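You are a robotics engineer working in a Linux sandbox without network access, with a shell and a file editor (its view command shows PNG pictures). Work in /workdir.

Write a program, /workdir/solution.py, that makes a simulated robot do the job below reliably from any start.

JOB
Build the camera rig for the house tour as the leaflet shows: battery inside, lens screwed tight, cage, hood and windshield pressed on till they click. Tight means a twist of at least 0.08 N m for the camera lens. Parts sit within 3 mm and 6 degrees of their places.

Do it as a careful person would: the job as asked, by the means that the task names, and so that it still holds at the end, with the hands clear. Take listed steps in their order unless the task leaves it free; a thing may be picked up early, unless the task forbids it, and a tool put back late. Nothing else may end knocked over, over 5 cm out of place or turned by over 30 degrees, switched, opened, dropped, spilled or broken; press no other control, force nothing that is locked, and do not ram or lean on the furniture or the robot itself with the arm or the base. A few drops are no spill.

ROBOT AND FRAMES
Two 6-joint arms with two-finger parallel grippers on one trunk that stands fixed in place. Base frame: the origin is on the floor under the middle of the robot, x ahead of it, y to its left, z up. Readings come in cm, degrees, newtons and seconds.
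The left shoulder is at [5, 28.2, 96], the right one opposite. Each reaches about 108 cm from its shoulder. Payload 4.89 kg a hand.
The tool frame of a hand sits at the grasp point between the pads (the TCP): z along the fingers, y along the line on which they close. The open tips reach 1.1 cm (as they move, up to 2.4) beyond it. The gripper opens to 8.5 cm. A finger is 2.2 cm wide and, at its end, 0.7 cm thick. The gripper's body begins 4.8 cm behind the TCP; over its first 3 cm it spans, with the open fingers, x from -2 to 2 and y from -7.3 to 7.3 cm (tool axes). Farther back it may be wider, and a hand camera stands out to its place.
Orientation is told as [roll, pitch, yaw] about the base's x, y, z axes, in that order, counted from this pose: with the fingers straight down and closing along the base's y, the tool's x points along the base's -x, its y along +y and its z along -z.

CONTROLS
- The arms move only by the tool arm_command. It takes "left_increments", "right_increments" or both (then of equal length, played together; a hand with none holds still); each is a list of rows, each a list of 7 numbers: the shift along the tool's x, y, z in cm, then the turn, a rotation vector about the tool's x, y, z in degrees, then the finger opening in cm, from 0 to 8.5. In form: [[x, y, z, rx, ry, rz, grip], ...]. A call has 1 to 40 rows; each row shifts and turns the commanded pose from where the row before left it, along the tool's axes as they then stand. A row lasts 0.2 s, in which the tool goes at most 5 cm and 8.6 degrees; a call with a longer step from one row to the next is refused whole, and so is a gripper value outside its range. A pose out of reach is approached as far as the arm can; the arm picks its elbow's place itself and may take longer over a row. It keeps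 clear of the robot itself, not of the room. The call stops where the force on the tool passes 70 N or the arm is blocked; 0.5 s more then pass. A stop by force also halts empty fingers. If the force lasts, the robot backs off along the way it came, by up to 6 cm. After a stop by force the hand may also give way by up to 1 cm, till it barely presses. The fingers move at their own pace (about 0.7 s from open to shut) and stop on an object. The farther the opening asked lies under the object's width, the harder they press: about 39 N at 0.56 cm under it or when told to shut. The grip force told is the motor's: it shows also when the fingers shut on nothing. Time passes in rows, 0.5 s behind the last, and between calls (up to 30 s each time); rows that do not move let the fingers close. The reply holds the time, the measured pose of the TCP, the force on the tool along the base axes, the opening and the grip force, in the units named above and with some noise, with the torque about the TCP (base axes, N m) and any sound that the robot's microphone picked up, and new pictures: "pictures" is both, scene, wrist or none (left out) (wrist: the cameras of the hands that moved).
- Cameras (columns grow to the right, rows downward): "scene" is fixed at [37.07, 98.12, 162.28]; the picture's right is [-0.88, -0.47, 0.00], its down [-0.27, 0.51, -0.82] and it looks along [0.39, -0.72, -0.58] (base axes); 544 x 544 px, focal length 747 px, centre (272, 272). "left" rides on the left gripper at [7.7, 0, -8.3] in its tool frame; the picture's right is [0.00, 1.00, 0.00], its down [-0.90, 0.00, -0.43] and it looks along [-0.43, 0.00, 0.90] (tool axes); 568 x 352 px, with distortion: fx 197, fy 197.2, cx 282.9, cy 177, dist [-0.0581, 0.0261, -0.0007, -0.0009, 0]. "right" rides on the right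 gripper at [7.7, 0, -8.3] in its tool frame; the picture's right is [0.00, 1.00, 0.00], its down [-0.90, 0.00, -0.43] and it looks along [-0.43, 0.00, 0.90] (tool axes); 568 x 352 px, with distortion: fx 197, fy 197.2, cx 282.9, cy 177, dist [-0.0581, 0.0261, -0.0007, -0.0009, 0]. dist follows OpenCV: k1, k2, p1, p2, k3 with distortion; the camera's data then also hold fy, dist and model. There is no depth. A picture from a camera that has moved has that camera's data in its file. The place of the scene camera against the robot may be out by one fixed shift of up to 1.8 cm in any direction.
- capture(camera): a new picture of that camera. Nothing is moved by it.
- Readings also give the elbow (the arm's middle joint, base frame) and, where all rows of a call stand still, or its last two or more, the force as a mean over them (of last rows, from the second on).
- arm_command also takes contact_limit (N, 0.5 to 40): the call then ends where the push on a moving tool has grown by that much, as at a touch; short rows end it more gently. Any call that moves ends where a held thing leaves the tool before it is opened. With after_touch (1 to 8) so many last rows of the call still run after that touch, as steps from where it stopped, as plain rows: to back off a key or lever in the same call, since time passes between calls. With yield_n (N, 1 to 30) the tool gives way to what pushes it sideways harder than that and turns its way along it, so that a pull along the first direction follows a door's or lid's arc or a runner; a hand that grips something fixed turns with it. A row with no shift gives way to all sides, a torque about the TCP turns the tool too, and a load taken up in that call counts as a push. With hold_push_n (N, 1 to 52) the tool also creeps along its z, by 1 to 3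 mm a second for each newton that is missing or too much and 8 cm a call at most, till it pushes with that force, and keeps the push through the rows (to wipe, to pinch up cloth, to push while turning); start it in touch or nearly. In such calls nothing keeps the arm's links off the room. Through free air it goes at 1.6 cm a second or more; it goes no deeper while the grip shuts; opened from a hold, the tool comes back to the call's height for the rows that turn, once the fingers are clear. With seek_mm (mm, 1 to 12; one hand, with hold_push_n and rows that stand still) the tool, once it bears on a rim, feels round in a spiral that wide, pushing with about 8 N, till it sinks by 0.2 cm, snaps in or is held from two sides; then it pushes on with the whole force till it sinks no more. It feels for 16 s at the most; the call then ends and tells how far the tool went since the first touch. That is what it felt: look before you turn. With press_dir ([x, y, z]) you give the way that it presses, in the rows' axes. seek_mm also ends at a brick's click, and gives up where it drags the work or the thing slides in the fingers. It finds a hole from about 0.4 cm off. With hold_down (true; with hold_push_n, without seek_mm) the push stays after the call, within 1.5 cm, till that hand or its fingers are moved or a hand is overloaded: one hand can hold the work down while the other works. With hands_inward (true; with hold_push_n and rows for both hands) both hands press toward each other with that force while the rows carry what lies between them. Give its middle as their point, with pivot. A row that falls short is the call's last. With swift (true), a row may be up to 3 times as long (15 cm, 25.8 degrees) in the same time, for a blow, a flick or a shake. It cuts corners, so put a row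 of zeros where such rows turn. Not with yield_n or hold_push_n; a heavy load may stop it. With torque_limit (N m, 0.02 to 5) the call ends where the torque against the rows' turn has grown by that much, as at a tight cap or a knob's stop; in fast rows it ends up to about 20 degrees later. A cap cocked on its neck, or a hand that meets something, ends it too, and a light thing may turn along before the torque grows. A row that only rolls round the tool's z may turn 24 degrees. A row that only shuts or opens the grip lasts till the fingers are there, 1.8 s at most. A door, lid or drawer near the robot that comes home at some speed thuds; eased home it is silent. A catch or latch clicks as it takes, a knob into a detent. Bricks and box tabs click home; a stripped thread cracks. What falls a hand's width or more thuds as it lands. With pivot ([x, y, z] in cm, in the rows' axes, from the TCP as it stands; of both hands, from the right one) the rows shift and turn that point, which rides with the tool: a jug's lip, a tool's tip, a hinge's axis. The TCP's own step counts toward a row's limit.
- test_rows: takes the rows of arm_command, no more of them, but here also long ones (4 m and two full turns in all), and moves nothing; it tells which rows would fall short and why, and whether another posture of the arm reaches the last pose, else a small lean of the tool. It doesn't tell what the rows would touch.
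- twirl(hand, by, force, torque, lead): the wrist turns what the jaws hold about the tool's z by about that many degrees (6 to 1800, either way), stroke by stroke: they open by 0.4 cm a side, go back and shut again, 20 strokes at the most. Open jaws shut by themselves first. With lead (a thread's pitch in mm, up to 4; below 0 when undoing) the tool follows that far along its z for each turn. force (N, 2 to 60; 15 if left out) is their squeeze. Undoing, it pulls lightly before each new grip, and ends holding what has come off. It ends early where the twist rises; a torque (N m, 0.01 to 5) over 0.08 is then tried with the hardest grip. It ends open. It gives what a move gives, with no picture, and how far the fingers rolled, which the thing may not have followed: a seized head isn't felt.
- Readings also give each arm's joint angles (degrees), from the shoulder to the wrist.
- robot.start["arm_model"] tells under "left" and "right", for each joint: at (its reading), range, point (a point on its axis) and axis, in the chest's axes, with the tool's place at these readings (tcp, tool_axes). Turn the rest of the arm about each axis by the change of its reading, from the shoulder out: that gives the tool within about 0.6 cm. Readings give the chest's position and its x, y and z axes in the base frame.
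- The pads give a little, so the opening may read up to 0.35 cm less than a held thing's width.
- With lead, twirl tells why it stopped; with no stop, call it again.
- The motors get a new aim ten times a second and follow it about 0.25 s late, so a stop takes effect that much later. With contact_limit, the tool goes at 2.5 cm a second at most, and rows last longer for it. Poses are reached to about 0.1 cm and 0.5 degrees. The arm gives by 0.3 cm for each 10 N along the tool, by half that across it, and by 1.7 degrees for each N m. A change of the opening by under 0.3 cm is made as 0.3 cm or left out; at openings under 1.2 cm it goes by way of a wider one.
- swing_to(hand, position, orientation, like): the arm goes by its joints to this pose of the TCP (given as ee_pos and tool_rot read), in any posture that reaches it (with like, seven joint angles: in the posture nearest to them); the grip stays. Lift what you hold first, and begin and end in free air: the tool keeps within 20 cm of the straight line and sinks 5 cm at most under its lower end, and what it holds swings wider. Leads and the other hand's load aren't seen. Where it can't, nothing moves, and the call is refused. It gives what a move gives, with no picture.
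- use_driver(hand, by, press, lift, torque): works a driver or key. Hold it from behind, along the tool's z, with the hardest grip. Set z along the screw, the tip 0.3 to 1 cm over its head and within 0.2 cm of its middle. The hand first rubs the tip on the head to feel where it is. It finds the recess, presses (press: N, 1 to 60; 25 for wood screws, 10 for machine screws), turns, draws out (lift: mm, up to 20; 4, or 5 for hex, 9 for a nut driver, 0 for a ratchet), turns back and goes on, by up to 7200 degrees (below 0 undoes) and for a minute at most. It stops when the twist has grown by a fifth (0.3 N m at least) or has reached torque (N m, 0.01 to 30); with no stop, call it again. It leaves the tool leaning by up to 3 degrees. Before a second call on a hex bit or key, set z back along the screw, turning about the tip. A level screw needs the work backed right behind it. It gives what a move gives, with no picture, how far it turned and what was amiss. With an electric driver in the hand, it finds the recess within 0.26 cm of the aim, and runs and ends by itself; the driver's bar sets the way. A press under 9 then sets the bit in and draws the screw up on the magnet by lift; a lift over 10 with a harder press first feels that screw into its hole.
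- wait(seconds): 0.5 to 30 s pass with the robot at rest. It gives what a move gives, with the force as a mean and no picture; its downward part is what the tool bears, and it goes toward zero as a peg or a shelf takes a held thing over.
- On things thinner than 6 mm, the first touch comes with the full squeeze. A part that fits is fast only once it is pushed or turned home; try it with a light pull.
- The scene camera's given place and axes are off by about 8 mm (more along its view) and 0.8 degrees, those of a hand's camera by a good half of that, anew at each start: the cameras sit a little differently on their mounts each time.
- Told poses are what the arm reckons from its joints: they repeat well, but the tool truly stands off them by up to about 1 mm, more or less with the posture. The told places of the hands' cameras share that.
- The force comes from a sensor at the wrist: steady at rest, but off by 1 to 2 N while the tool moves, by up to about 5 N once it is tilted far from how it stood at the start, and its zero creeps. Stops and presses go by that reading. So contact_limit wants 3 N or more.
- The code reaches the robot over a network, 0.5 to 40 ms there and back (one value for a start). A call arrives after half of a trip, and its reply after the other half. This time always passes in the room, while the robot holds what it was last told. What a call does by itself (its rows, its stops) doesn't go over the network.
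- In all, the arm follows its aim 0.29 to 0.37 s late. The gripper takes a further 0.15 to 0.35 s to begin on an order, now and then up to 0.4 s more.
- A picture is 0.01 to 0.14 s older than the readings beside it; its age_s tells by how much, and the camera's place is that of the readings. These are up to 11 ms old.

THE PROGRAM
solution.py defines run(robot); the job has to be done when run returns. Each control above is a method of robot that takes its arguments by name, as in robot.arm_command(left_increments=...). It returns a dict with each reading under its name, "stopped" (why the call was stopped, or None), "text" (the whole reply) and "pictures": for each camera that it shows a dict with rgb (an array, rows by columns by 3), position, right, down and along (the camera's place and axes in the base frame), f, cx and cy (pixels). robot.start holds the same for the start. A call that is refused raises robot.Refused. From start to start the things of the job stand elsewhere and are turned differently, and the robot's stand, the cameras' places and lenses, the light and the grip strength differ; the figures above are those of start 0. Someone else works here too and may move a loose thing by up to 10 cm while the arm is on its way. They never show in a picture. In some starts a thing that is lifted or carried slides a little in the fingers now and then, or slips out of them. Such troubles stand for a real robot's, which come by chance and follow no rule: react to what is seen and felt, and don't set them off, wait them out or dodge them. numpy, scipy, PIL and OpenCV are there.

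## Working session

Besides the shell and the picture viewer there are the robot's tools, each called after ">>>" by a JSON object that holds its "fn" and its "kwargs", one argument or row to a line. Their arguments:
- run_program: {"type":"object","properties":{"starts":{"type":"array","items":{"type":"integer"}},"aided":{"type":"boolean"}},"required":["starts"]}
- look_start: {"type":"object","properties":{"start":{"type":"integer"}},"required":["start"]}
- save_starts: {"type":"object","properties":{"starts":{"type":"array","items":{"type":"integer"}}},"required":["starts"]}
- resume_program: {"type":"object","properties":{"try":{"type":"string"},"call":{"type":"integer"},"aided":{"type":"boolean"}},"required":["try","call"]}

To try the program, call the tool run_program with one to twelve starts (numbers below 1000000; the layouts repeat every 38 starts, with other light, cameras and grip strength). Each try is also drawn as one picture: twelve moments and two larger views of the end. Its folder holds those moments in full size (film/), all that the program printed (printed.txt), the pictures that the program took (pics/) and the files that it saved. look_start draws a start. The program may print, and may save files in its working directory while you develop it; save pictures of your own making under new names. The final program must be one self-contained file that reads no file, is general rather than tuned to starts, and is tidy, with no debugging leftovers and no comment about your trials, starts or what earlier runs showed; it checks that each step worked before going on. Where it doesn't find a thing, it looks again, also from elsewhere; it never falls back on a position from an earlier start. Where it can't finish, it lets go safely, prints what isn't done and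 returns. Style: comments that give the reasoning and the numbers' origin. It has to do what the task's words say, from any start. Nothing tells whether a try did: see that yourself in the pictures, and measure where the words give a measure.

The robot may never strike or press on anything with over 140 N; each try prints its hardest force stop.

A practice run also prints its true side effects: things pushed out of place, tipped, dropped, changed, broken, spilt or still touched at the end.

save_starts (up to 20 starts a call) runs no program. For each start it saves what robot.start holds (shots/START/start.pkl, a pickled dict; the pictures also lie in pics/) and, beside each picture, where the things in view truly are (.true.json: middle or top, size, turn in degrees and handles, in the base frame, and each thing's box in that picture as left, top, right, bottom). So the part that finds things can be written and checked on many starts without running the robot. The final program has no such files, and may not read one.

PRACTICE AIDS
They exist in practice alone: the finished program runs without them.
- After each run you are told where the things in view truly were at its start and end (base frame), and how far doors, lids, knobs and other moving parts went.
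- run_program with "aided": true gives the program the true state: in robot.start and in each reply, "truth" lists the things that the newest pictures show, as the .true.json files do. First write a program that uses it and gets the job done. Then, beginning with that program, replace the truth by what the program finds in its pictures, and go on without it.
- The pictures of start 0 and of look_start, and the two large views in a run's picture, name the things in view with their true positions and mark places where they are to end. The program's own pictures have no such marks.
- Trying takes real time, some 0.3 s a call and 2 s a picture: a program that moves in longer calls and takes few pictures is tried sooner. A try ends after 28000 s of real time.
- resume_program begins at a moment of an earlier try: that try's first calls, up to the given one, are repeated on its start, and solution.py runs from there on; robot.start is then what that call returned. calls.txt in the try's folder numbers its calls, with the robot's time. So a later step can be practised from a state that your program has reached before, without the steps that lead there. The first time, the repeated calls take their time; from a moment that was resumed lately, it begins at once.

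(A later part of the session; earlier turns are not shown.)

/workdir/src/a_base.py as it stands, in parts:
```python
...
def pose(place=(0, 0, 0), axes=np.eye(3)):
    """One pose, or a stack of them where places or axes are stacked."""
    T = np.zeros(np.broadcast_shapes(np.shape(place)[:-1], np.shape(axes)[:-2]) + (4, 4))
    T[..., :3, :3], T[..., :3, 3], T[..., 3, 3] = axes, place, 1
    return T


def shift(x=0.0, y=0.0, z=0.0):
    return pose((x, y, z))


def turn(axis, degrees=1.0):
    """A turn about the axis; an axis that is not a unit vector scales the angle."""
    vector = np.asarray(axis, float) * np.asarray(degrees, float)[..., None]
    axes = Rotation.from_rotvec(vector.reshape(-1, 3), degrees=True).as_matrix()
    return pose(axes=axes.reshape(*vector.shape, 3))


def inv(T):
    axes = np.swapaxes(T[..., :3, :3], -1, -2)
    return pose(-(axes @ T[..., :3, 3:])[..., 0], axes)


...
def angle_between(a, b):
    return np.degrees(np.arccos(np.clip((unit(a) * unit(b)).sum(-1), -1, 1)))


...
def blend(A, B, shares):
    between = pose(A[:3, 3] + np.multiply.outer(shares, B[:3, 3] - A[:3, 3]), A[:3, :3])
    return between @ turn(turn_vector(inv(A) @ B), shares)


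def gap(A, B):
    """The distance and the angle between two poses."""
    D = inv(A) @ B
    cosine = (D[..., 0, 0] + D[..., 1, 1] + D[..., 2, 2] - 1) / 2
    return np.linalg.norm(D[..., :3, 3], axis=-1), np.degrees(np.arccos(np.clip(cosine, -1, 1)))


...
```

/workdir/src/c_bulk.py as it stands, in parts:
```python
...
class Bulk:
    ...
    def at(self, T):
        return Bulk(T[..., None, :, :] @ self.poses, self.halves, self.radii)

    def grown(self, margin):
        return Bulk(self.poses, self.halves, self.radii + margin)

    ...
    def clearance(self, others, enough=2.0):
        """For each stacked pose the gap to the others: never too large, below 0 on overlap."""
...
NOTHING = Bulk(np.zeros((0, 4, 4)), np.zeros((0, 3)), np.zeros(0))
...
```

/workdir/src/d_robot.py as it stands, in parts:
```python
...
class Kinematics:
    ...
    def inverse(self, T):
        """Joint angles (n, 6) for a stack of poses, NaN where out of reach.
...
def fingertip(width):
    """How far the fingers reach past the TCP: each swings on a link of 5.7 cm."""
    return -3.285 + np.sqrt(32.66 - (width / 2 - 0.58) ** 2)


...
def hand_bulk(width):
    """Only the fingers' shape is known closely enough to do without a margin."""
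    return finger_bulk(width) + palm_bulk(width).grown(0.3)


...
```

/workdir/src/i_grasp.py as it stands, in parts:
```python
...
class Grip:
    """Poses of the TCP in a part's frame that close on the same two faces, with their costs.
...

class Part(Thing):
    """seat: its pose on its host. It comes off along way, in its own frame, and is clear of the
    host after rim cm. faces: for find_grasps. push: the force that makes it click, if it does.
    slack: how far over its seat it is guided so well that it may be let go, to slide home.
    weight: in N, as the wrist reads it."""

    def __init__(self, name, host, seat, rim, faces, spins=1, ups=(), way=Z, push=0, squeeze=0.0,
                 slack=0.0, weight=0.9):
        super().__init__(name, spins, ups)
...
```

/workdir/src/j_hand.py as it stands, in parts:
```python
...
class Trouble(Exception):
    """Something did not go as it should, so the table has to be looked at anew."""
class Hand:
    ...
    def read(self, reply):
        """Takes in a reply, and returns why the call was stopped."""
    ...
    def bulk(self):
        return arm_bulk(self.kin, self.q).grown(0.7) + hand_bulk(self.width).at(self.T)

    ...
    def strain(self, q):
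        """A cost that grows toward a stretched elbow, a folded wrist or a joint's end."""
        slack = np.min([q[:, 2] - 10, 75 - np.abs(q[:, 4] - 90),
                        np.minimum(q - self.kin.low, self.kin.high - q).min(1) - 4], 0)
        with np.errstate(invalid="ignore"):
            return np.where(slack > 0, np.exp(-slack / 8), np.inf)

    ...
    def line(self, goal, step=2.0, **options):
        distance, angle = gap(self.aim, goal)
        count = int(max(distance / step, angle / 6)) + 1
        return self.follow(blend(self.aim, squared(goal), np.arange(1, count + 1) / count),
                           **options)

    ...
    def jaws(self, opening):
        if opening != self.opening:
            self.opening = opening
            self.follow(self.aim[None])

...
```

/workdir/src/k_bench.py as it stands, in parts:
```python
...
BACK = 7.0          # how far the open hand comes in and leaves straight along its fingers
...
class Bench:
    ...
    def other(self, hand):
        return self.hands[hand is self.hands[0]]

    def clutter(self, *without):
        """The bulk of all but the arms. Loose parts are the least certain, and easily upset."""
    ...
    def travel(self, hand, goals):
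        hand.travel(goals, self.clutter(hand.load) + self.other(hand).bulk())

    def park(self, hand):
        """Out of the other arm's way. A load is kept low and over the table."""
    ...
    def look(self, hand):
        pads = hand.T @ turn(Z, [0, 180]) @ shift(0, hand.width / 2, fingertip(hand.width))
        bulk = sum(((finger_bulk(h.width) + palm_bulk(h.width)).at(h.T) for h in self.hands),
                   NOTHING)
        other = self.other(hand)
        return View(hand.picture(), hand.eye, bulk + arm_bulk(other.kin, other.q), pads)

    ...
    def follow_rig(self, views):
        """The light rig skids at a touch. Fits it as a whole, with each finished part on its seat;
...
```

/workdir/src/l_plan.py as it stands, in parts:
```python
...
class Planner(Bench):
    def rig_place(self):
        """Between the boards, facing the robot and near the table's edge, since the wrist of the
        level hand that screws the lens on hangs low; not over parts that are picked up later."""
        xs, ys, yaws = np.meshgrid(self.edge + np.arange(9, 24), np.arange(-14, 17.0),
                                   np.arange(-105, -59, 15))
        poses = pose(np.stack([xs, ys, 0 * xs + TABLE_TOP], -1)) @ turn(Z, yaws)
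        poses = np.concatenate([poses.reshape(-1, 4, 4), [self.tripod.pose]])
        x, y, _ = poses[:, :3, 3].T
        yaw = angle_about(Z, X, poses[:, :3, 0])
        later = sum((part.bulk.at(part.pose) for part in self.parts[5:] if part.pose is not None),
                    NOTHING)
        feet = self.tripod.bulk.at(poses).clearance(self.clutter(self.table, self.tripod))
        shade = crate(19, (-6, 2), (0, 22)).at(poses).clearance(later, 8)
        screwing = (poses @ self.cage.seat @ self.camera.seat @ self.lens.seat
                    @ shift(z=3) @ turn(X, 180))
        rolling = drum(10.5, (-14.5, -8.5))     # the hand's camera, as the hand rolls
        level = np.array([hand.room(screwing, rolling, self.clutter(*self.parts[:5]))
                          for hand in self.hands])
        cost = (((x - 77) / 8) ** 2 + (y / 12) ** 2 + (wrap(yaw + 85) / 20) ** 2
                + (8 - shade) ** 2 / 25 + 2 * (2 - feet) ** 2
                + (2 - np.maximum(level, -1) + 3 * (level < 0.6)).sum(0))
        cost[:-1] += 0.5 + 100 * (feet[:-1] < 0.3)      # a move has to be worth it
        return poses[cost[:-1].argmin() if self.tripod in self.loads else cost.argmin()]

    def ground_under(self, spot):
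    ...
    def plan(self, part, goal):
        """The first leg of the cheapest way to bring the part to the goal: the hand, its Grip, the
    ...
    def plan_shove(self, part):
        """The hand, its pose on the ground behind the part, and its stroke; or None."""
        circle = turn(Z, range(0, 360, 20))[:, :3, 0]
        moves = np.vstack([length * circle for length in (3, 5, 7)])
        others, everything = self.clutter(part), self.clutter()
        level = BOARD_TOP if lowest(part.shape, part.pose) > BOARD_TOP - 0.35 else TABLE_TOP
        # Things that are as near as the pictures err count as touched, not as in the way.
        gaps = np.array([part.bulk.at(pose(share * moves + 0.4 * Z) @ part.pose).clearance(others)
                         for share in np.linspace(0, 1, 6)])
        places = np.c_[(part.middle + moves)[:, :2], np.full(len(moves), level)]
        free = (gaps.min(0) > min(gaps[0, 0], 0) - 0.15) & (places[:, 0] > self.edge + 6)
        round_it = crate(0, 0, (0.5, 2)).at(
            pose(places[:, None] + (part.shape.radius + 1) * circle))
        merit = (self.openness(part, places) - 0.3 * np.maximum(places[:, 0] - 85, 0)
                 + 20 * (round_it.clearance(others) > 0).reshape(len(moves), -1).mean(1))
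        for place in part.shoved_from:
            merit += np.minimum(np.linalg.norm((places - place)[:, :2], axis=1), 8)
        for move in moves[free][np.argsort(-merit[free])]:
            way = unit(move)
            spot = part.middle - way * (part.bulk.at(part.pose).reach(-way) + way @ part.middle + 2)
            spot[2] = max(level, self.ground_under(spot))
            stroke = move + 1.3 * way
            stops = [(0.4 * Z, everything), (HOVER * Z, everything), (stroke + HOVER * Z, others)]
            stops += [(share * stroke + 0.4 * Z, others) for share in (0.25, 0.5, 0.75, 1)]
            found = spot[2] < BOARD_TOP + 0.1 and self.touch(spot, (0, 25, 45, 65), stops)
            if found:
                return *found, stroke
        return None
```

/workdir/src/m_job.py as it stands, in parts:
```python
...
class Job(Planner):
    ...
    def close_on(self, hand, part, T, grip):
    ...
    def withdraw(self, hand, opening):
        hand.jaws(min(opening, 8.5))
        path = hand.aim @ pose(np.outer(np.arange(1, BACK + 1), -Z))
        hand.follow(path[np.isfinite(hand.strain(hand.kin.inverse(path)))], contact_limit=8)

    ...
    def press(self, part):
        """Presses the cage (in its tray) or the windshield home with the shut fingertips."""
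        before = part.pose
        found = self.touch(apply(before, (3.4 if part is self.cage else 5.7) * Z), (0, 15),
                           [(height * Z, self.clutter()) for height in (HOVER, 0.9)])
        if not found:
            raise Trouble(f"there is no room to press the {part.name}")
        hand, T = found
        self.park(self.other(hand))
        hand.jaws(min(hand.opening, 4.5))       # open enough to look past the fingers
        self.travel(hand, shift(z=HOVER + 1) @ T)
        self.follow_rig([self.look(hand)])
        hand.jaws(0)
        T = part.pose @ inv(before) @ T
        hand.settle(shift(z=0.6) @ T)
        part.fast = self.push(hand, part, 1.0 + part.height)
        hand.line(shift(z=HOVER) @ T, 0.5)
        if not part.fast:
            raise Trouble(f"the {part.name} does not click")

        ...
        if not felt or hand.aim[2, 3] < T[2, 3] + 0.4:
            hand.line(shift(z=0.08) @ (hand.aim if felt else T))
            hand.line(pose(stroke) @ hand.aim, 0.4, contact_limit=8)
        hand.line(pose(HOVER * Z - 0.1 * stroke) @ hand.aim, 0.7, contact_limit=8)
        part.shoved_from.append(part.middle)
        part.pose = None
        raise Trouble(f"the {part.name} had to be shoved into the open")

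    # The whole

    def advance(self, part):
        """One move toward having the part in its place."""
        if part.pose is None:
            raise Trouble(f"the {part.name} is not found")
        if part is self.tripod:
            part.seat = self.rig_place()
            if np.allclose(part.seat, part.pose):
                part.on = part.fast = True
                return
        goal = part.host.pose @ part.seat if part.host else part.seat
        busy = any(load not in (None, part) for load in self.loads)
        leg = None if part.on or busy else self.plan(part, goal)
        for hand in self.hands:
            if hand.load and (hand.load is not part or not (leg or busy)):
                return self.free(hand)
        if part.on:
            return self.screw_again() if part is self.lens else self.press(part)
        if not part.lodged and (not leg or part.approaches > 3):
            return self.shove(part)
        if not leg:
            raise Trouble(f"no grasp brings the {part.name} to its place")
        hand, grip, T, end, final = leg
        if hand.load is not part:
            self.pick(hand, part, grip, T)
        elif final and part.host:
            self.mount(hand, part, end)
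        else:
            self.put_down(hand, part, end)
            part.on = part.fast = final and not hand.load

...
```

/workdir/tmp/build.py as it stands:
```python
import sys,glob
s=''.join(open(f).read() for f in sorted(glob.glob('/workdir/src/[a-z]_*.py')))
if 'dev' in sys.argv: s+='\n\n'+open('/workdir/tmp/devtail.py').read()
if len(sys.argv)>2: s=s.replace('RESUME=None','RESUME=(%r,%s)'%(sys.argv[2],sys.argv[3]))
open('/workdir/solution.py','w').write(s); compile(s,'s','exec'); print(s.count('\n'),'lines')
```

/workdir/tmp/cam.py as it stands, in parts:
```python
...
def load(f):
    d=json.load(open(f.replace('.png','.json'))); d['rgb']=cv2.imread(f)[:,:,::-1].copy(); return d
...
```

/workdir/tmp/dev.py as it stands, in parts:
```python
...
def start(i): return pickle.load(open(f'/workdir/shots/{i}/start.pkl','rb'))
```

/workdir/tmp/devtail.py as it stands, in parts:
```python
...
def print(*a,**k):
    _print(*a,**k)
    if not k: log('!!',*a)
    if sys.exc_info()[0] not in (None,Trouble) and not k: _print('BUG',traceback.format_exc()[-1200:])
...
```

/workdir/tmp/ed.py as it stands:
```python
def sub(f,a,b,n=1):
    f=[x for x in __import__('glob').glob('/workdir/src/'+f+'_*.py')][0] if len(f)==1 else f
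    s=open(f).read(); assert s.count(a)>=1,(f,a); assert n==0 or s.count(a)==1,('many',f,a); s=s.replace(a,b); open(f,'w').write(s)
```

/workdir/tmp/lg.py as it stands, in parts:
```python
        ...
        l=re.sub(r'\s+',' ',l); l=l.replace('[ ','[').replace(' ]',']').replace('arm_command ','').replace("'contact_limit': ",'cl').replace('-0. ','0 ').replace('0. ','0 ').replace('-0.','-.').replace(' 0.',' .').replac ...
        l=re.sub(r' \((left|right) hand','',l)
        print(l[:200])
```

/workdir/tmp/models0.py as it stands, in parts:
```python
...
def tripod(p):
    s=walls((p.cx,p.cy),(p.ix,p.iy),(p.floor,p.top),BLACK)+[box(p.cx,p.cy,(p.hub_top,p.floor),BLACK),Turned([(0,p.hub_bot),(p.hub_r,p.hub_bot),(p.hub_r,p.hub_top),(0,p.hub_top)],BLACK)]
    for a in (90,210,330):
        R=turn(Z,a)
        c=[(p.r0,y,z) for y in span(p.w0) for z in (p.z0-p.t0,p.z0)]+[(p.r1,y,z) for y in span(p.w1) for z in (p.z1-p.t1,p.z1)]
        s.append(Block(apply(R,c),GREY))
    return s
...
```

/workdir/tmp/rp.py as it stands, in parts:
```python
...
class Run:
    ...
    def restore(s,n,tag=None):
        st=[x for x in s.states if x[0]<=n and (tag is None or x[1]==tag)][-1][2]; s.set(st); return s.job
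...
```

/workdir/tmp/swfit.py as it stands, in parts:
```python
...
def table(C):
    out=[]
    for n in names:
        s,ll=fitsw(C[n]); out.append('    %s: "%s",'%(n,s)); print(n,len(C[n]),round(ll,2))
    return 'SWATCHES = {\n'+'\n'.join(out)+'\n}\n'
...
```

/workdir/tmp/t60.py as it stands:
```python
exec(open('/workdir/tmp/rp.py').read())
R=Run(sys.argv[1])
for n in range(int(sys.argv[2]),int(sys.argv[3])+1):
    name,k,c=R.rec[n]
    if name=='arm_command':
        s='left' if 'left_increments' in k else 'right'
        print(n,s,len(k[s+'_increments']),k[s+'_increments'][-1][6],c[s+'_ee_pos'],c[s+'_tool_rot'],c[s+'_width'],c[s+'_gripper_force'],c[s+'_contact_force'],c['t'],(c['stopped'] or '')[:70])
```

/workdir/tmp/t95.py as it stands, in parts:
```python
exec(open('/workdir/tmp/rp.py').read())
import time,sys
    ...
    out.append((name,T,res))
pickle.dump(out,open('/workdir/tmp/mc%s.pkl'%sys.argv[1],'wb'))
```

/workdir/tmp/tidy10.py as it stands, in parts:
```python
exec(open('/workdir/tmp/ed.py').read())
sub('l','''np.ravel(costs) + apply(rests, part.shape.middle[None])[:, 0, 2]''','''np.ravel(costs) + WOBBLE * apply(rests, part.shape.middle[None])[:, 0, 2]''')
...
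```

```bash
cd /workdir && grep -A4 -E "closed filter 4\." runs/*/log.txt | cut -c1-190 | grep -E "closed filter|slipped|left the tool|load " | head -70; python tmp/t60.py 083_start168 455 471 | cut -c1-220
```

```text
runs/033_start5/log.txt:156  closed filter 4.4
runs/033_start5/log.txt-158 !! Looking again, since the filter has slipped out of the right hand.
runs/033_start5/log.txt:212  closed filter 4.4
runs/033_start5/log.txt-214 !! Looking again, since the filter has slipped out of the right hand.
runs/035_start5/log.txt:53  closed filter 4.6
runs/035_start5/log.txt-58  load [ 0.1  -0.05  0.05  0.13  0.07  1.16] 0.85 host [ 0.07  0.02 -0.06  0.01 -0.02 -0.33] 0.93 rel [ 0.15  0.06  7.06 -0.06 -0.13  1.45]
runs/035_start5/log.txt-61  load [ 0.07  0.1  -0.07 -0.3   0.09 -0.01] 0.82 host [ 0.08  0.03 -0.08 -0.   -0.02 -0.24] 0.89 rel [ 0.1   0.14  4.3  -0.39 -0.03  0.11]
runs/047_start79/log.txt:67  closed filter 4.59
runs/047_start79/log.txt-72  load [-0.    0.03 -0.01  1.26  0.01  0.  ] 0.69
runs/048_start79/log.txt:100  closed filter 4.59
runs/052_start97/log.txt:618  closed filter 4.6
runs/052_start97/log.txt-620    > arm_command l {} [2.0, 0.2, 1.2] ['heard: thud', 'stopped in row 18 (left hand): the held thing left the tool; the commanded pose is now the measured one']
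runs/052_start97/log.txt-621 !! Looking again, since the filter has slipped out of the left hand.
runs/052_start97/log.txt:682  closed filter 4.6
runs/052_start97/log.txt-687  load [-0.12  0.   -0.07 -0.81 -0.04 -0.67] 0.87 host [-0.04 -0.   -0.06  0.02 -0.03  0.37] 0.80 rel [-0.16  0.    6.92 -0.97 -0.29 -0.92]
runs/052_start97/log.txt-690  load [-0.02  0.1  -0.08  0.69 -0.14 -0.36] 0.77 host [-0.01 -0.01 -0.06  0.03 -0.03  0.32] 0.81 rel [-0.07  0.08  4.26  0.54 -0.04 -0.13]
runs/067_start159/log.txt:210  closed filter 4.61
runs/067_start159/log.txt-214  load [ 0.   -0.22  0.07 -2.75 -0.03 -0.  ] 0.73
runs/067_start159/log.txt:281  closed filter 4.61
runs/067_start159/log.txt-286  load [-0.04 -0.26 -0.01 -1.55 -0.01 -1.59] 0.71 host [ 0.02 -0.   -0.09 -0.01 -0.03 -0.14] 0.94 rel [-0.06 -0.18  7.03 -1.86  0.03 -1.51]
runs/067_start159/log.txt-289  load [-0.1   0.16 -0.14  0.86  0.27 -0.5 ] 0.77 host [ 0.01  0.05 -0.07  0.01  0.   -0.05] 0.92 rel [-0.01  0.14  4.13  0.69  0.1  -0.23]
runs/083_start168/log.txt:468  closed filter 4.61
runs/083_start168/log.txt-470    > arm_command r {} [-0.3, -1.4, -0.1] ['heard: thud', 'stopped in row 13 (right hand): the held thing left the tool; the commanded pose is now the measured o
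runs/083_start168/log.txt-471 !! Looking again, since the filter has slipped out of the right hand.
456 right 1 6.0 [83.92, -10.72, 94.23] [58.4, 20.5, 12.3] 6.0 0.1 [-0.7, 0.0, 0.9] 1081.7 
457 right 17 6.0 [81.78, -15.33, 88.29] [-17.7, 18.0, -96.6] 6.0 0.1 [0.3, 0.1, 0.3] 1085.8 
458 right 12 6.0 [80.51, -18.33, 84.47] [0.0, -1.4, -161.8] 6.0 0.1 [0.1, -0.3, 0.0] 1088.9 
460 right 1 6.0 [80.36, -18.39, 82.92] [0.0, 0.2, -161.7] 6.0 0.1 [-0.4, -0.5, -0.4] 1090.1 
461 right 10 6.0 [80.35, -18.4, 78.06] [0.0, 0.2, -161.7] 6.0 0.0 [-0.1, -0.2, -0.1] 1092.7 
462 right 3 6.0 [80.34, -18.4, 77.42] [0.0, 0.1, -161.7] 6.0 0.0 [-0.1, -0.3, -0.1] 1094.0 
463 right 11 6.0 [80.35, -18.41, 76.69] [0.0, 0.1, -161.7] 6.0 0.0 [0.3, -1.1, 0.2] 1096.9 stopped in row 11 (right hand): the force on the tool changed by as mu
464 right 2 5.3999999999999995 [80.35, -18.4, 76.79] [0.0, 0.1, -161.7] 5.4 0.1 [-0.1, -0.8, 0.7] 1098.0 
465 right 2 5.0 [80.33, -18.38, 76.9] [0.0, 0.1, -161.7] 4.99 0.0 [0.4, -0.8, -0.5] 1099.2 
466 right 2 4.699999999999999 [80.33, -18.38, 76.93] [0.0, 0.1, -161.7] 4.68 0.1 [0.4, -0.5, 0.1] 1100.3 
467 right 2 4.3999999999999995 [80.33, -18.4, 76.97] [0.0, 0.1, -161.7] 4.61 6.2 [-0.2, -0.7, -0.1] 1101.8 
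468 right 1 4.1 [80.33, -18.4, 76.98] [0.0, 0.1, -161.7] 4.61 17.7 [-0.3, -0.5, 0.3] 1103.0 
469 right 5 4.1 [80.32, -18.37, 79.99] [0.0, 0.1, -161.7] 4.61 17.7 [-0.3, -0.8, -1.0] 1104.9 
470 right 40 4.1 [79.18, -16.6, 103.06] [11.8, 8.5, -131.9] 4.08 0.1 [-0.3, -1.4, -0.1] 1108.2 stopped in row 13 (right hand): the held thing left the tool; the comm
471 right 5 4.1 [79.17, -16.57, 108.09] [11.9, 8.6, -131.9] 4.08 0.0 [-0.2, -1.6, -0.1] 1110.9 
```

```bash
cd /workdir && rm -rf /tmp/src_bak7 && cp -r src /tmp/src_bak7 && cat tmp/ed.py && grep -n -A14 "^def blend" src/a_base.py && grep -n -A12 "^def frame" src/a_base.py && grep -n -A8 "^def gap" src/a_base.py && sed -n 83,130p src/d_robot.py && sed -n 88,110p src/e_parts.py
```

```text
def sub(f,a,b,n=1):
    f=[x for x in __import__('glob').glob('/workdir/src/'+f+'_*.py')][0] if len(f)==1 else f
    s=open(f).read(); assert s.count(a)>=1,(f,a); assert n==0 or s.count(a)==1,('many',f,a); s=s.replace(a,b); open(f,'w').write(s)
96:def blend(A, B, shares):
97-    between = pose(A[:3, 3] + np.multiply.outer(shares, B[:3, 3] - A[:3, 3]), A[:3, :3])
98-    return between @ turn(turn_vector(inv(A) @ B), shares)
99-
100-
101-def gap(A, B):
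102-    """The distance and the angle between two poses."""
103-    D = inv(A) @ B
104-    cosine = (D[..., 0, 0] + D[..., 1, 1] + D[..., 2, 2] - 1) / 2
105-    return np.linalg.norm(D[..., :3, 3], axis=-1), np.degrees(np.arccos(np.clip(cosine, -1, 1)))
106-
107-
108-def wrap(degrees):
109-    return (degrees + 180) % 360 - 180
110-
84:def frame(place, z, x):
85-    """The pose at place with this z axis, and its x axis as near to x as can be."""
86-    z = unit(z)
87-    y = unit(np.cross(z, x))
88-    return pose(place, np.stack(np.broadcast_arrays(np.cross(y, z), y, z), -1))
89-
90-
91-def squared(T):
92-    """Rid of the rounding errors that pile up in long chains of products."""
93-    return frame(T[:3, 3], T[:3, 2], T[:3, 0])
94-
95-
96-def blend(A, B, shares):
101:def gap(A, B):
102-    """The distance and the angle between two poses."""
103-    D = inv(A) @ B
104-    cosine = (D[..., 0, 0] + D[..., 1, 1] + D[..., 2, 2] - 1) / 2
105-    return np.linalg.norm(D[..., :3, 3], axis=-1), np.degrees(np.arccos(np.clip(cosine, -1, 1)))
106-
107-
108-def wrap(degrees):
109-    return (degrees + 180) % 360 - 180
def fingertip(width):
    """How far the fingers reach past the TCP: each swings on a link of 5.7 cm."""
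    return -3.285 + np.sqrt(32.66 - (width / 2 - 0.58) ** 2)


def finger_links(width):
    """The pivots (0, y, z) of one finger's linkage: inner root, inner end, outer end, knuckle."""
    tip, swing = fingertip(width), np.radians(46) * (1 - width / 8.5) - 0.12
    return np.array([(0, 1.32, -7.75), (0, width / 2 + 0.75, tip - 4.45),
                     (0, width / 2 + 2.55, tip - 5.1),
                     (0, 3.06 + 3.17 * np.cos(swing), -8.35 + 3.17 * np.sin(swing))])


def finger_bulk(width):
    face, tip = width / 2, fingertip(width)
    one = (crate(2.2, (face, face + 0.7), (tip - 3.8, tip - 0.25))
           + crate(1.7, (face, face + 0.7), (tip - 0.3, tip))
           + crate(1.5, (face + 0.7, face + 1.35), (tip - 3.8, tip - 0.6)))
    return one + one.at(turn(Z, 180))


def palm_bulk(width):
    """The hand but for its two finger ends: linkage, body, camera and plug."""
    root, inner, outer, knuckle = finger_links(width)
    one = bar(root, inner, 0.7, 2.6) + bar(inner, outer, 0.7, 1.4) + bar(outer, knuckle, 0.8, 1.2)
    return (one + one.at(turn(Z, 180)) + crate(4.0, 7.6, (-9.0, -5.3))
            + crate(2.0, 3.0, (-13.0, -11.0), 2.8) + crate((6.5, 10.3), 4.0, (-12.4, -8.5))
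            + crate((3.0, 8.0), 3.0, (-14.5, -11.0)) + crate((-5.7, -3.0), 3.4, (-13.0, -8.9)))


def hand_bulk(width):
    """Only the fingers' shape is known closely enough to do without a margin."""
    return finger_bulk(width) + palm_bulk(width).grown(0.3)


def arm_bulk(kin, q):
    """The arm from the shoulder to the flange, at each of the joint angles q."""
    _, shoulder, elbow, pitch, roll, _ = kin.points
    tool, out = kin.tool[:3, 2], unit(kin.wrist - roll)
    upper_end = elbow + kin.axes[1] * (kin.axes[1] @ (shoulder - elbow))
    # The forearm's housing at the wrist reaches 6.8 cm from the joint.
    rods = [(1, shoulder, upper_end, 6.0), (2, elbow, upper_end, 6.5), (2, elbow, pitch, 6.8),
            (3, pitch + 2 * unit(pitch - roll), roll, 4.2), (4, roll - 2 * out, kin.wrist, 4.2),
            (4, kin.wrist - 2 * tool, kin.wrist + 8 * tool, 4.2)]
    links = kin.links(q)
    return sum((bar(a, b, radius).at(links[:, i]) for i, a, b, radius in rods), NOTHING)


    "table": crate(80, 125, (-74, 0)),
    "left board": crate(25, 24, (0, 0.8)) + crate(2.95, 3.55, (0, 2.0)).at(shift(-7, -7)),
    "right board": sum((crate(x, y, (0, top)).at(shift(*centre)) for x, y, top, centre in (
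        (25, 24, 0.8, (0, 0)), (3.3, 3.3, 2.4, (6, -1)), (1.3, 1.3, 2.0, (6, -8)),
        (2.5, 2.5, 2.2, (6, 7)), (1.4, 5.7, 2.0, (-7, -7.5)))), NOTHING),
    "leaflet": crate((0, 9), 42, (0, 30.5)).at(turn(Y, 29.3)) + crate((8, 19.5), 42, (0, 14)),
    "tripod": sum((crate(8.6, 2.24, 1.2).at(turn(Z, a) @ shift(5.0, 0, 2.0) @ turn(Y, 19.5))
                   for a in (90, 210, 330)), crate(3.56, 2.96, (4, 10)) + crate(4.8, 4.8, (0, 4))),
    "battery": crate(2.4, 1.8, (0, 6.2)),
    "cage": (crate(4.58, 3.98, (0, 2.85)) + crate(16.4, 3.98, (2.85, 3.4))
             + crate(6.48, 3.98, (3.4, 4.57)) + crate((5.71, 8.09), 2.38, (3.4, 4.97))
             + crate((-8.0, -5.4), 2.6, (3.4, 5.18))),
    "camera": (crate(5.6, 5.54, (0, 3.2)) + crate(2.4, (-0.63, 1.77), (3.2, 3.72))
               + crate((0.8, 2.6), (2.7, 2.9), (0.7, 2.5))),     # no finger may near the button
    "lens": drum(1.66, (0, 3.0)),
    "hood": drum(2.04, (0, 2.0)),
    "light": sum((crate(x, (-1.7, -1.0), z) for x, z in (
        (5.38, (2.16, 2.89)), ((2.04, 2.69), (2.16, 6.44)), ((-2.69, -2.04), (2.16, 6.44)))),
        crate(1.38, 1.38, (0, 2.16)) + crate(5.38, (-1.0, 1.16), (2.16, 6.44))),
    "filter": crate(4.6, 0.28, (0, 5.32)),
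    "microphone": crate(1.6, 1.6, (0, 8.15)) + crate(2.2, 2.2, (3.65, 4.45)),
    "windshield": drum(1.69, (0, 5.7)),
}
```

```bash
cd /workdir && for f in runs/0[3-8]*_start*/log.txt; do awk -v f=$f '/find tripod/{n++; if(n>1) print f, last, "=>", $0} /plan /{last=$1" "$2" "$3}' $f; done | cut -c1-170; grep -h "!!" runs/0[5-8]*_start*/log.txt | sed -E 's/^[0-9]+ //; s/the (tripod|battery|cage|camera|lens|hood|light|filter|microphone|windshield)/the X/g; s/(left|right)/S/' | sort | uniq -c | sort -rn
```

```text
runs/030_start8/log.txt 51 plan tripod => 105 find tripod 0.86 [76.01  3.88 79.2 ] [ 0. -0.  1.]
runs/032_start18/log.txt 57 plan battery => 81 find tripod 0.89 [76.85  8.32 79.2 ] [-0. -0.  1.]
runs/037_start24/log.txt 54 plan battery => 76 find tripod 0.89 [86.54  4.88 79.2 ] [-0.  0.  1.]
runs/037_start24/log.txt 137 plan battery => 169 find tripod 0.83 [86.05  5.59 79.2 ] [0. 0. 1.]
runs/037_start24/log.txt 204 plan battery => 240 find tripod 0.85 [85.87  5.61 79.2 ] [0. 0. 1.]
runs/037_start27/log.txt 31 plan tripod => 65 find tripod 0.85 [84.94  8.03 79.2 ] [-0. -0.  1.]
runs/041_start29/log.txt 30 plan tripod => 70 find tripod 0.89 [74.   16.45 79.2 ] [ 0. -0.  1.]
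runs/041_start38/log.txt 54 plan battery => 81 find tripod 0.89 [79.03 -8.91 79.2 ] [-0. -0.  1.]
runs/041_start39/log.txt 30 plan tripod => 70 find tripod 0.85 [89.85 -1.46 79.2 ] [ 0. -0.  1.]
runs/043_start49/log.txt 30 plan tripod => 66 find tripod 0.87 [78.1  -7.47 79.2 ] [-0.  0.  1.]
runs/044_start83/log.txt 225 plan light => 261 find tripod 0.66 [77.36  1.4  79.2 ] [-0. -0.  1.]
runs/049_start82/log.txt 31 plan tripod => 66 find tripod 0.79 [81.67  4.72 79.2 ] [-0.  0.  1.]
runs/052_start104/log.txt 31 plan tripod => 72 find tripod 0.83 [80.53 -7.7  79.2 ] [ 0. -0.  1.]
runs/053_start105/log.txt 54 plan battery => 78 find tripod 0.79 [81.38 17.49 79.2 ] [-0.  0.  1.]
runs/058_start139/log.txt 57 plan battery => 83 find tripod 0.87 [83.84  8.6  79.2 ] [-0. -0.  1.]
runs/060_start148/log.txt 55 plan battery => 84 find tripod 0.83 [83.73  0.43 79.2 ] [0. 0. 1.]
runs/060_start9/log.txt 30 plan tripod => 66 find tripod 0.82 [85.12  6.11 79.2 ] [0. 0. 1.]
runs/062_start153/log.txt 38 plan tripod => 77 find tripod 0.88 [83.29  1.02 79.2 ] [-0.  0.  1.]
runs/065_start158/log.txt 57 plan battery => 82 find tripod 0.80 [83.13  4.84 79.2 ] [-0.  0.  1.]
runs/068_start162/log.txt 58 plan battery => 82 find tripod 0.87 [83.34  0.38 79.2 ] [-0.  0.  1.]
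runs/068_start166/log.txt 30 plan tripod => 69 find tripod 0.88 [69.65 -2.96 79.2 ] [ 0. -0.  1.]
     61 !! Done.
     46 !! Looking again, since the X has slipped out of the S hand.
     26 !! Looking again, since the X seems no longer to be where it was.
     22 !! Looking again, since 'NoneType' object has no attribute 'copy'.
     12 !! Looking again, since there is no place to set the X down.
     11 !! Looking again, since the X is on but not tight.
     10 !! Looking again, since the fingers did not close on the X as they should.
     10 !! Looking again, since the X is not found.
     10 !! Looking again, since the S hand has met something on its way.
      7 !! Looking again, since no grasp brings the X to its place.
      6 !! Traceback (most recent call last):
      4 !! Looking again, since the X does not sit as it should.
      4 !! Looking again, since the X and the X are not seen clearly.
      3 !! The S hand is not clear yet, since there is no place to set the X down.
      2 !! T there is no place from which to watch the X
      2 !! T the S hand has met something on its way
      2 !! Not done: tripod, battery, cage, camera, lens, hood, light, filter, microphone, windshield
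      2 !! Giving up, since 'NoneType' object has no attribute 'copy'.
      1 !! calls 886 2109s cpu 552s 597 MB
      1 !! calls 824 1589s cpu 315s 629 MB
      1 !! calls 775 1404s cpu 300s
      1 !! calls 714 1842s cpu 345s 589 MB
      1 !! calls 712 1584s cpu 265s 663 MB
      1 !! calls 703 1529s cpu 278s 607 MB
      1 !! calls 663 1562s cpu 295s 628 MB
      1 !! calls 65 150s cpu 49s 326 MB
      1 !! calls 566 1154s cpu 223s 503 MB
      1 !! calls 551 1191s cpu 228s 642 MB
      1 !! calls 537 1123s cpu 218s 564 MB
      1 !! calls 519 1152s cpu 242s
      1 !! calls 515 1245s cpu 271s 634 MB
      1 !! calls 477 1296s cpu 236s 581 MB
      1 !! calls 469 1182s cpu 199s 561 MB
      1 !! calls 467 1202s cpu 186s 544 MB
      1 !! calls 466 954s cpu 210s
      1 !! calls 454 1057s cpu 268s
      1 !! calls 454 1004s cpu 197s 558 MB
      1 !! calls 451 1104s cpu 232s 588 MB
      1 !! calls 447 625s cpu 94s 424 MB
      1 !! calls 441 1009s cpu 177s 571 MB
      1 !! calls 438 1024s cpu 220s 523 MB
      1 !! calls 437 1294s cpu 215s
      1 !! calls 432 1168s cpu 192s 517 MB
      1 !! calls 430 620s cpu 91s 422 MB
      1 !! calls 421 992s cpu 177s 532 MB
      1 !! calls 419 949s cpu 186s 508 MB
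      1 !! calls 419 1164s cpu 192s 535 MB
      1 !! calls 419 1041s cpu 182s 485 MB
      1 !! calls 418 1259s cpu 211s 523 MB
      1 !! calls 418 1037s cpu 161s 546 MB
      1 !! calls 417 1185s cpu 195s 531 MB
      1 !! calls 416 1194s cpu 184s
      1 !! calls 410 1073s cpu 169s 451 MB
      1 !! calls 409 1094s cpu 174s 553 MB
      1 !! calls 408 1048s cpu 205s 533 MB
      1 !! calls 407 1011s cpu 208s
      1 !! calls 403 1053s cpu 202s 531 MB
      1 !! calls 402 930s cpu 174s 557 MB
      1 !! calls 401 1054s cpu 191s 460 MB
      1 !! calls 397 970s cpu 168s 493 MB
      1 !! calls 396 954s cpu 215s 467 MB
      1 !! calls 396 1006s cpu 148s 463 MB
      1 !! calls 393 875s cpu 175s 527 MB
      1 !! calls 389 968s cpu 171s 449 MB
      1 !! calls 385 940s cpu 186s 547 MB
      1 !! calls 368 934s cpu 169s
      1 !! calls 368 899s cpu 148s 438 MB
      1 !! calls 367 945s cpu 162s 435 MB
      1 !! calls 362 1139s cpu 192s 429 MB
      1 !! calls 362 1011s cpu 188s 437 MB
      1 !! calls 357 901s cpu 151s 428 MB
      1 !! calls 35 68s cpu 19s 206 MB
      1 !! calls 349 890s cpu 148s 434 MB
      1 !! calls 347 823s cpu 150s 423 MB
      1 !! calls 344 920s cpu 144s 451 MB
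      1 !! calls 344 815s cpu 161s 444 MB
      1 !! calls 342 786s cpu 169s
      1 !! calls 341 842s cpu 151s
      1 !! calls 338 806s cpu 146s 434 MB
      1 !! calls 336 849s cpu 149s
      1 !! calls 333 825s cpu 158s
      1 !! calls 331 952s cpu 137s 435 MB
      1 !! calls 325 732s cpu 151s
      1 !! calls 32 69s cpu 12s 207 MB
      1 !! calls 31 64s cpu 17s 207 MB
      1 !! calls 31 62s cpu 14s 208 MB
      1 !! calls 31 55s cpu 11s 206 MB
      1 !! calls 30 92s cpu 18s 206 MB
      1 !! calls 30 84s cpu 18s 207 MB
      1 !! calls 30 75s cpu 14s 207 MB
      1 !! calls 30 68s cpu 18s 207 MB
      1 !! calls 30 68s cpu 13s 206 MB
      1 !! calls 28 59s cpu 12s 209 MB
      1 !! calls 28 55s cpu 12s 207 MB
      1 !! calls 265 1828s cpu 530s 309 MB
      1 !! calls 258 959s cpu 89s 384 MB
      1 !! calls 256 1426s cpu 108s 369 MB
      1 !! calls 222 699s cpu 116s
      1 !! calls 222 413s cpu 133s 427 MB
      1 !! calls 221 798s cpu 111s 444 MB
      1 !! calls 136 401s cpu 74s
      1 !! calls 133 398s cpu 71s
      1 !! calls 129 422s cpu 74s
      1 !! calls 125 206s cpu 43s 206 MB
      1 !! The S hand is not clear yet, since the X has slipped out of the left hand.
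      1 !! T the X and the X are not seen clearly
      1 !! Not done: windshield
      1 !! Not done: microphone, windshield
      1 !! Not done: lens, hood, light, filter, microphone, windshield
      1 !! Not done: filter, microphone, windshield
      1 !! Not done: battery, cage, camera, lens, hood, light, filter, microphone, windshield
      1 !! Looking again, since the X is caught on something.
      1 !! Looking again, since the X had to be shoved into the open.
      1 !! Looking again, since the X had to be set down at a slant.
      1 !! Looking again, since the X does not get tight.
      1 !! Looking again, since the X does not click.
      1 !! Looking again, since the X and the X are not seen as they should be.
      1 !! Giving up, since there is no place to set the X down.
      1 !! Giving up, since the X is on but not tight.
      1 !! Giving up, since the X is not found.
      1 !! Giving up, since the S arm was stopped.
      1 !! Giving up, since no grasp brings the X to its place.
```

```bash
cd /workdir && cat > tmp/e1.py <<'EOF'
exec(open('/workdir/tmp/ed.py').read())
sub('i','''class Part(Thing):''','''def leg_grip():
    """The tripod's legs, 6.3 cm from its column, where they are 1.8 cm wide. The fingers come from
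    above or from outside, and end 4 mm over the table."""
    poses = [turn(Z, leg) @ shift(6.3, 0, 0.4 + 1.1 * np.sin(np.radians(lean))) @ turn(Y, lean)
             @ turn(X, 180) @ turn(Z, roll) @ shift(z=-fingertip(1.8))
             for leg in (90, 210, 330) for lean in (0, 15, 30, 45, 60) for roll in (0, 180)]
    return Grip(1.8, np.array(poses), 1 + np.array(poses)[:, 2, 2])


class Part(Thing):''')
sub('l','''    def rig_place(self):
        """Between the boards, facing the robot and near the table's edge, since the wrist of the
        level hand that screws the lens on hangs low; not over parts that are picked up later."""
''','''    def rig_places(self):
        """Poses for the rig, its present one last, and their costs. It belongs between the boards,
        facing the robot and near the table's edge, since the wrist of the level hand that screws
        the lens on hangs low; and not over parts that are picked up later."""
''')
sub('l','''        later = sum((part.bulk.at(part.pose) for part in self.parts[5:] if part.pose is not None),
                    NOTHING)
        feet = self.tripod.bulk.at(poses).clearance(self.clutter(self.table, self.tripod))
''','''        later = sum((part.bulk.at(part.pose) for part in self.parts[5:]
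                     if part.pose is not None and not part.on), NOTHING)
        feet = self.tripod.bulk.at(poses).clearance(self.clutter(self.table, *self.rig))
''')
sub('l','''self.clutter(*self.parts[:5]))
                          for hand in self.hands])''','''self.clutter(*self.parts[:5], *self.rig))
                          for hand in self.hands])''')
sub('l','''        return poses[cost[:-1].argmin() if self.tripod in self.loads else cost.argmin()]
''','''        return poses, cost
''')
sub('l','''                return *found, stroke
        return None
''','''                return *found, stroke
        return None

    def plan_drag(self, part, grip):
        """The hand, its grasp on a leg of the tripod, and a move of the rig that leaves the part in
        the open; or None. The legs reach 9 cm, and a hand needs 8 cm more."""
        start, (places, costs) = self.tripod.pose, self.rig_places()
        places[:, 2, 3] = start[2, 3]
        away = np.linalg.norm((places[:, :3, 3] - part.middle)[:, :2], axis=1)
        costs += 3 * np.maximum(17 - away, 0) + gap(start, places)[1] / 10
        useful = np.flatnonzero((away > away[-1] + 2) & (costs < 100))
        rig = sum((member.bulk.grown(0.5 * (member is not self.tripod)).at(member.pose)
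                   for member in self.rig), NOTHING)
        others = self.clutter(*self.rig)
        for place in places[useful[costs[useful].argsort()[:300]]]:
            moves = blend(start, place, np.linspace(0, 1, 13)) @ inv(start)
            gaps = rig.at(moves).clearance(self.clutter(self.table, *self.rig))
            if gaps.min() < min(gaps[0], 0.2) - 0.15:
                continue
            cost = np.array([grip.costs] * 2)
            for (k, hand), move in itertools.product(enumerate(self.hands), moves[::3]):
                for back in (0, BACK / 2, BACK):
                    poses = move @ start @ grip.poses @ shift(z=-back)
                    room = hand.room(poses, hand_bulk(grip.opening), others + rig.at(move))
                    cost[k] += np.where(room > 0.2, hand.strain(hand.kin.inverse(poses)), np.inf)
            if np.isfinite(cost.min()):
                k, best = np.unravel_index(cost.argmin(), cost.shape)
                return self.hands[k], grip.poses[best], moves[-1]
        return None
''')
sub('m','''        if not found:
            raise Trouble(f"no grasp brings the {part.name} to its place")
        hand, T, stroke = found
''','''        if not found:
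            return self.drag_rig(part)
        hand, T, stroke = found
''')
sub('m','''    # The whole
''','''    def drag_rig(self, part):
        """Draws the rig along the table by a leg, away from a part that lies under it."""
        grip = leg_grip()
        found = self.plan_drag(part, grip)
        if not found:
            raise Trouble(f"no grasp brings the {part.name} to its place")
        hand, grasp, move = found
        self.park(self.other(hand))
        hand.jaws(grip.opening)
        self.travel(hand, self.tripod.pose @ grasp @ shift(z=-BACK))
        self.follow_rig([self.look(hand)])
        self.close_on(hand, self.tripod, self.tripod.pose @ grasp, grip)
        gripped = hand.aim
        try:
            hand.line(move @ gripped, 0.4, contact_limit=15)      # the rig weighs under 10 N
        finally:
            for member in self.rig:
                member.pose = hand.aim @ inv(gripped) @ member.pose
            self.withdraw(hand, grip.opening)
        raise Trouble(f"the rig had to be drawn away from the {part.name}")

    # The whole
''')
sub('m','''            part.seat = self.rig_place()
''','''            places, costs = self.rig_places()
            part.seat = places[(costs[:-1] if part in self.loads else costs).argmin()]
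''')
EOF
python tmp/e1.py && cat tmp/dev.py | head -20 && cat > tmp/t96.py <<'EOF'
exec(open('/workdir/tmp/rp.py').read())
import time,sys
R=Run('083_start168')
def attempt(J,part):
    t=time.time(); f=J.plan_drag(part,leg_grip())
    if not f: print('   no drag %.1f'%(time.time()-t)); return
    h,G,move=f; a=J.tripod.pose
    for m in J.rig: m.pose=move@m.pose
    dt=time.time()-t
    leg=J.plan(part,part.host.pose@part.seat)
    res='plan' if leg else 'shove' if J.plan_shove(part) else 'STUCK'
    print('   ',h.side,np.round(G[:3,3],1),'lean',round(angle_between(G[:3,2],-Z)),'to',np.round(J.tripod.pose[:2,3],1),'turn',np.round(gap(a,J.tripod.pose)[1]),'%.1fs'%dt,res,flush=True)
J=R.restore(512,'advance'); P={p.name:p for p in J.parts}
attempt(J,P['filter'])
for f in ('1','2'):
  for name,T,res in pickle.load(open('/workdir/tmp/mc%s.pkl'%f,'rb')):
    if res=='plan': continue
    J=R.restore(512,'advance'); part=P[name]; k=J.parts.index(part)
    for p in J.parts[1:]:
        p.on=p.fast=J.parts.index(p)<k; p.shoved_from=[]
        p.pose=p.host.pose@p.seat if p.on else None
    part.pose=T; print(name,res,np.round(part.middle,1)); attempt(J,part)
EOF
python tmp/build.py dev && python tmp/t96.py
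```

```text
import sys,glob,pickle,json,time
for _f in sorted(glob.glob('/workdir/src/[a-z]_*.py')):
    exec(compile(open(_f).read(),_f,'exec'))
np.set_printoptions(precision=2,suppress=True,linewidth=170)
def start(i): return pickle.load(open(f'/workdir/shots/{i}/start.pkl','rb'))
2827 lines
    right [ 6.9 -4.   2.9] lean 45 to [71.2  8. ] turn 1.0 0.3s shove
filter shove [69.2  2.6 74.1]
    right [ 6.9 -4.   2.9] lean 45 to [83.2 -3. ] turn 1.0 0.2s plan
hood STUCK [81.6 -3.2 76. ]
    right [ 6.9 -4.   2.9] lean 45 to [69.2  9. ] turn 1.0 0.2s plan
light shove [78.8 -7.7 75.4]
    left [-6.9 -4.   2.9] lean 45 to [70.2  7. ] turn 1.0 0.2s plan
lens STUCK [82.5  3.1 75.7]
    left [-6.9 -4.   2.9] lean 45 to [69.2 -8. ] turn 1.0 0.2s plan
light STUCK [81.8  5.7 75.4]
    left [-6.9 -4.   2.9] lean 45 to [69.2 -8. ] turn 1.0 0.2s plan
microphone shove [79.5 -6.4 75.1]
    left [-6.9 -4.   2.9] lean 45 to [70.2  8. ] turn 1.0 0.2s plan
light STUCK [83.3  4.2 75.4]
    left [-6.9 -4.   2.9] lean 45 to [69.2 -8. ] turn 1.0 0.2s plan
```

```bash
cd /workdir && python tmp/build.py dev 083_start168 512 && sed -n 508,515p runs/083_start168/calls.txt | cut -c1-100
```

```text
2827 lines
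508 1184.2 s arm_command
509 1188.3 s arm_command
510 1188.3 s capture
511 1191.4 s arm_command
512 1191.4 s capture
513 1207.6 s arm_command
514 1209.7 s arm_command
515 1209.7 s capture
```

>>> {"fn": "resume_program", "kwargs": {
  "try": "083_start168",
  "call": 512
}}

```text
start 168: the program ran to its end; ended at 2026 s after 376 calls; force stops 0; side effects: none; picture: runs/084_start168/film.png
truly, at the start (base frame, cm): tripod grip middle [82.7, 3.7, 79.0], turned -95.0 degrees; battery pack middle [69.3, 47.3, 74.9], turned 11.0 degrees; video camera middle [69.5, 34.8, 76.6], turned 89.0 degrees; video light middle [81.2, -23.0, 78.0], turned 127.0 degrees; light filter middle [73.9, -33.0, 77.4], turned -90.0 degrees; microphone middle [82.4, -12.3, 78.0], turned 106.0 degrees; camera cage middle [84.9, 24.9, 77.4], turned -10.0 degrees; camera lens middle [65.6, -12.9, 75.5], turned 86.0 degrees; lens hood middle [92.0, -18.0, 75.8], turned 148.0 degrees; foam windshield middle [63.8, -24.5, 75.7], turned 90.0 degrees; parts board middle [79.4, 30.5, 75.0], turned -89.0 degrees
truly, at the end (base frame, cm): tripod grip middle [73.7, 7.6, 79.0], turned -93.0 degrees; video camera middle [71.4, 7.6, 89.0], turned -93.0 degrees; video light middle [71.0, 0.8, 89.4], turned -94.0 degrees; light filter middle [70.0, 0.9, 91.4], turned 86.0 degrees; microphone middle [72.0, 14.4, 90.3], turned 37.0 degrees; camera cage middle [71.6, 7.7, 85.4], turned -93.0 degrees; camera lens middle [68.5, 7.8, 89.6], turned -93.0 degrees; lens hood middle [66.6, 7.9, 89.6], turned -93.0 degrees; foam windshield middle [72.0, 14.4, 93.3], turned -87.0 degrees
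Looking again, since the rig had to be drawn away from the filter.
Looking again, since the filter had to be shoved into the open.
Looking again, since the filter had to be shoved into the open.
Looking again, since the filter seems no longer to be where it was.
Done.
calls 376 1675s cpu 149s 481 MB
```

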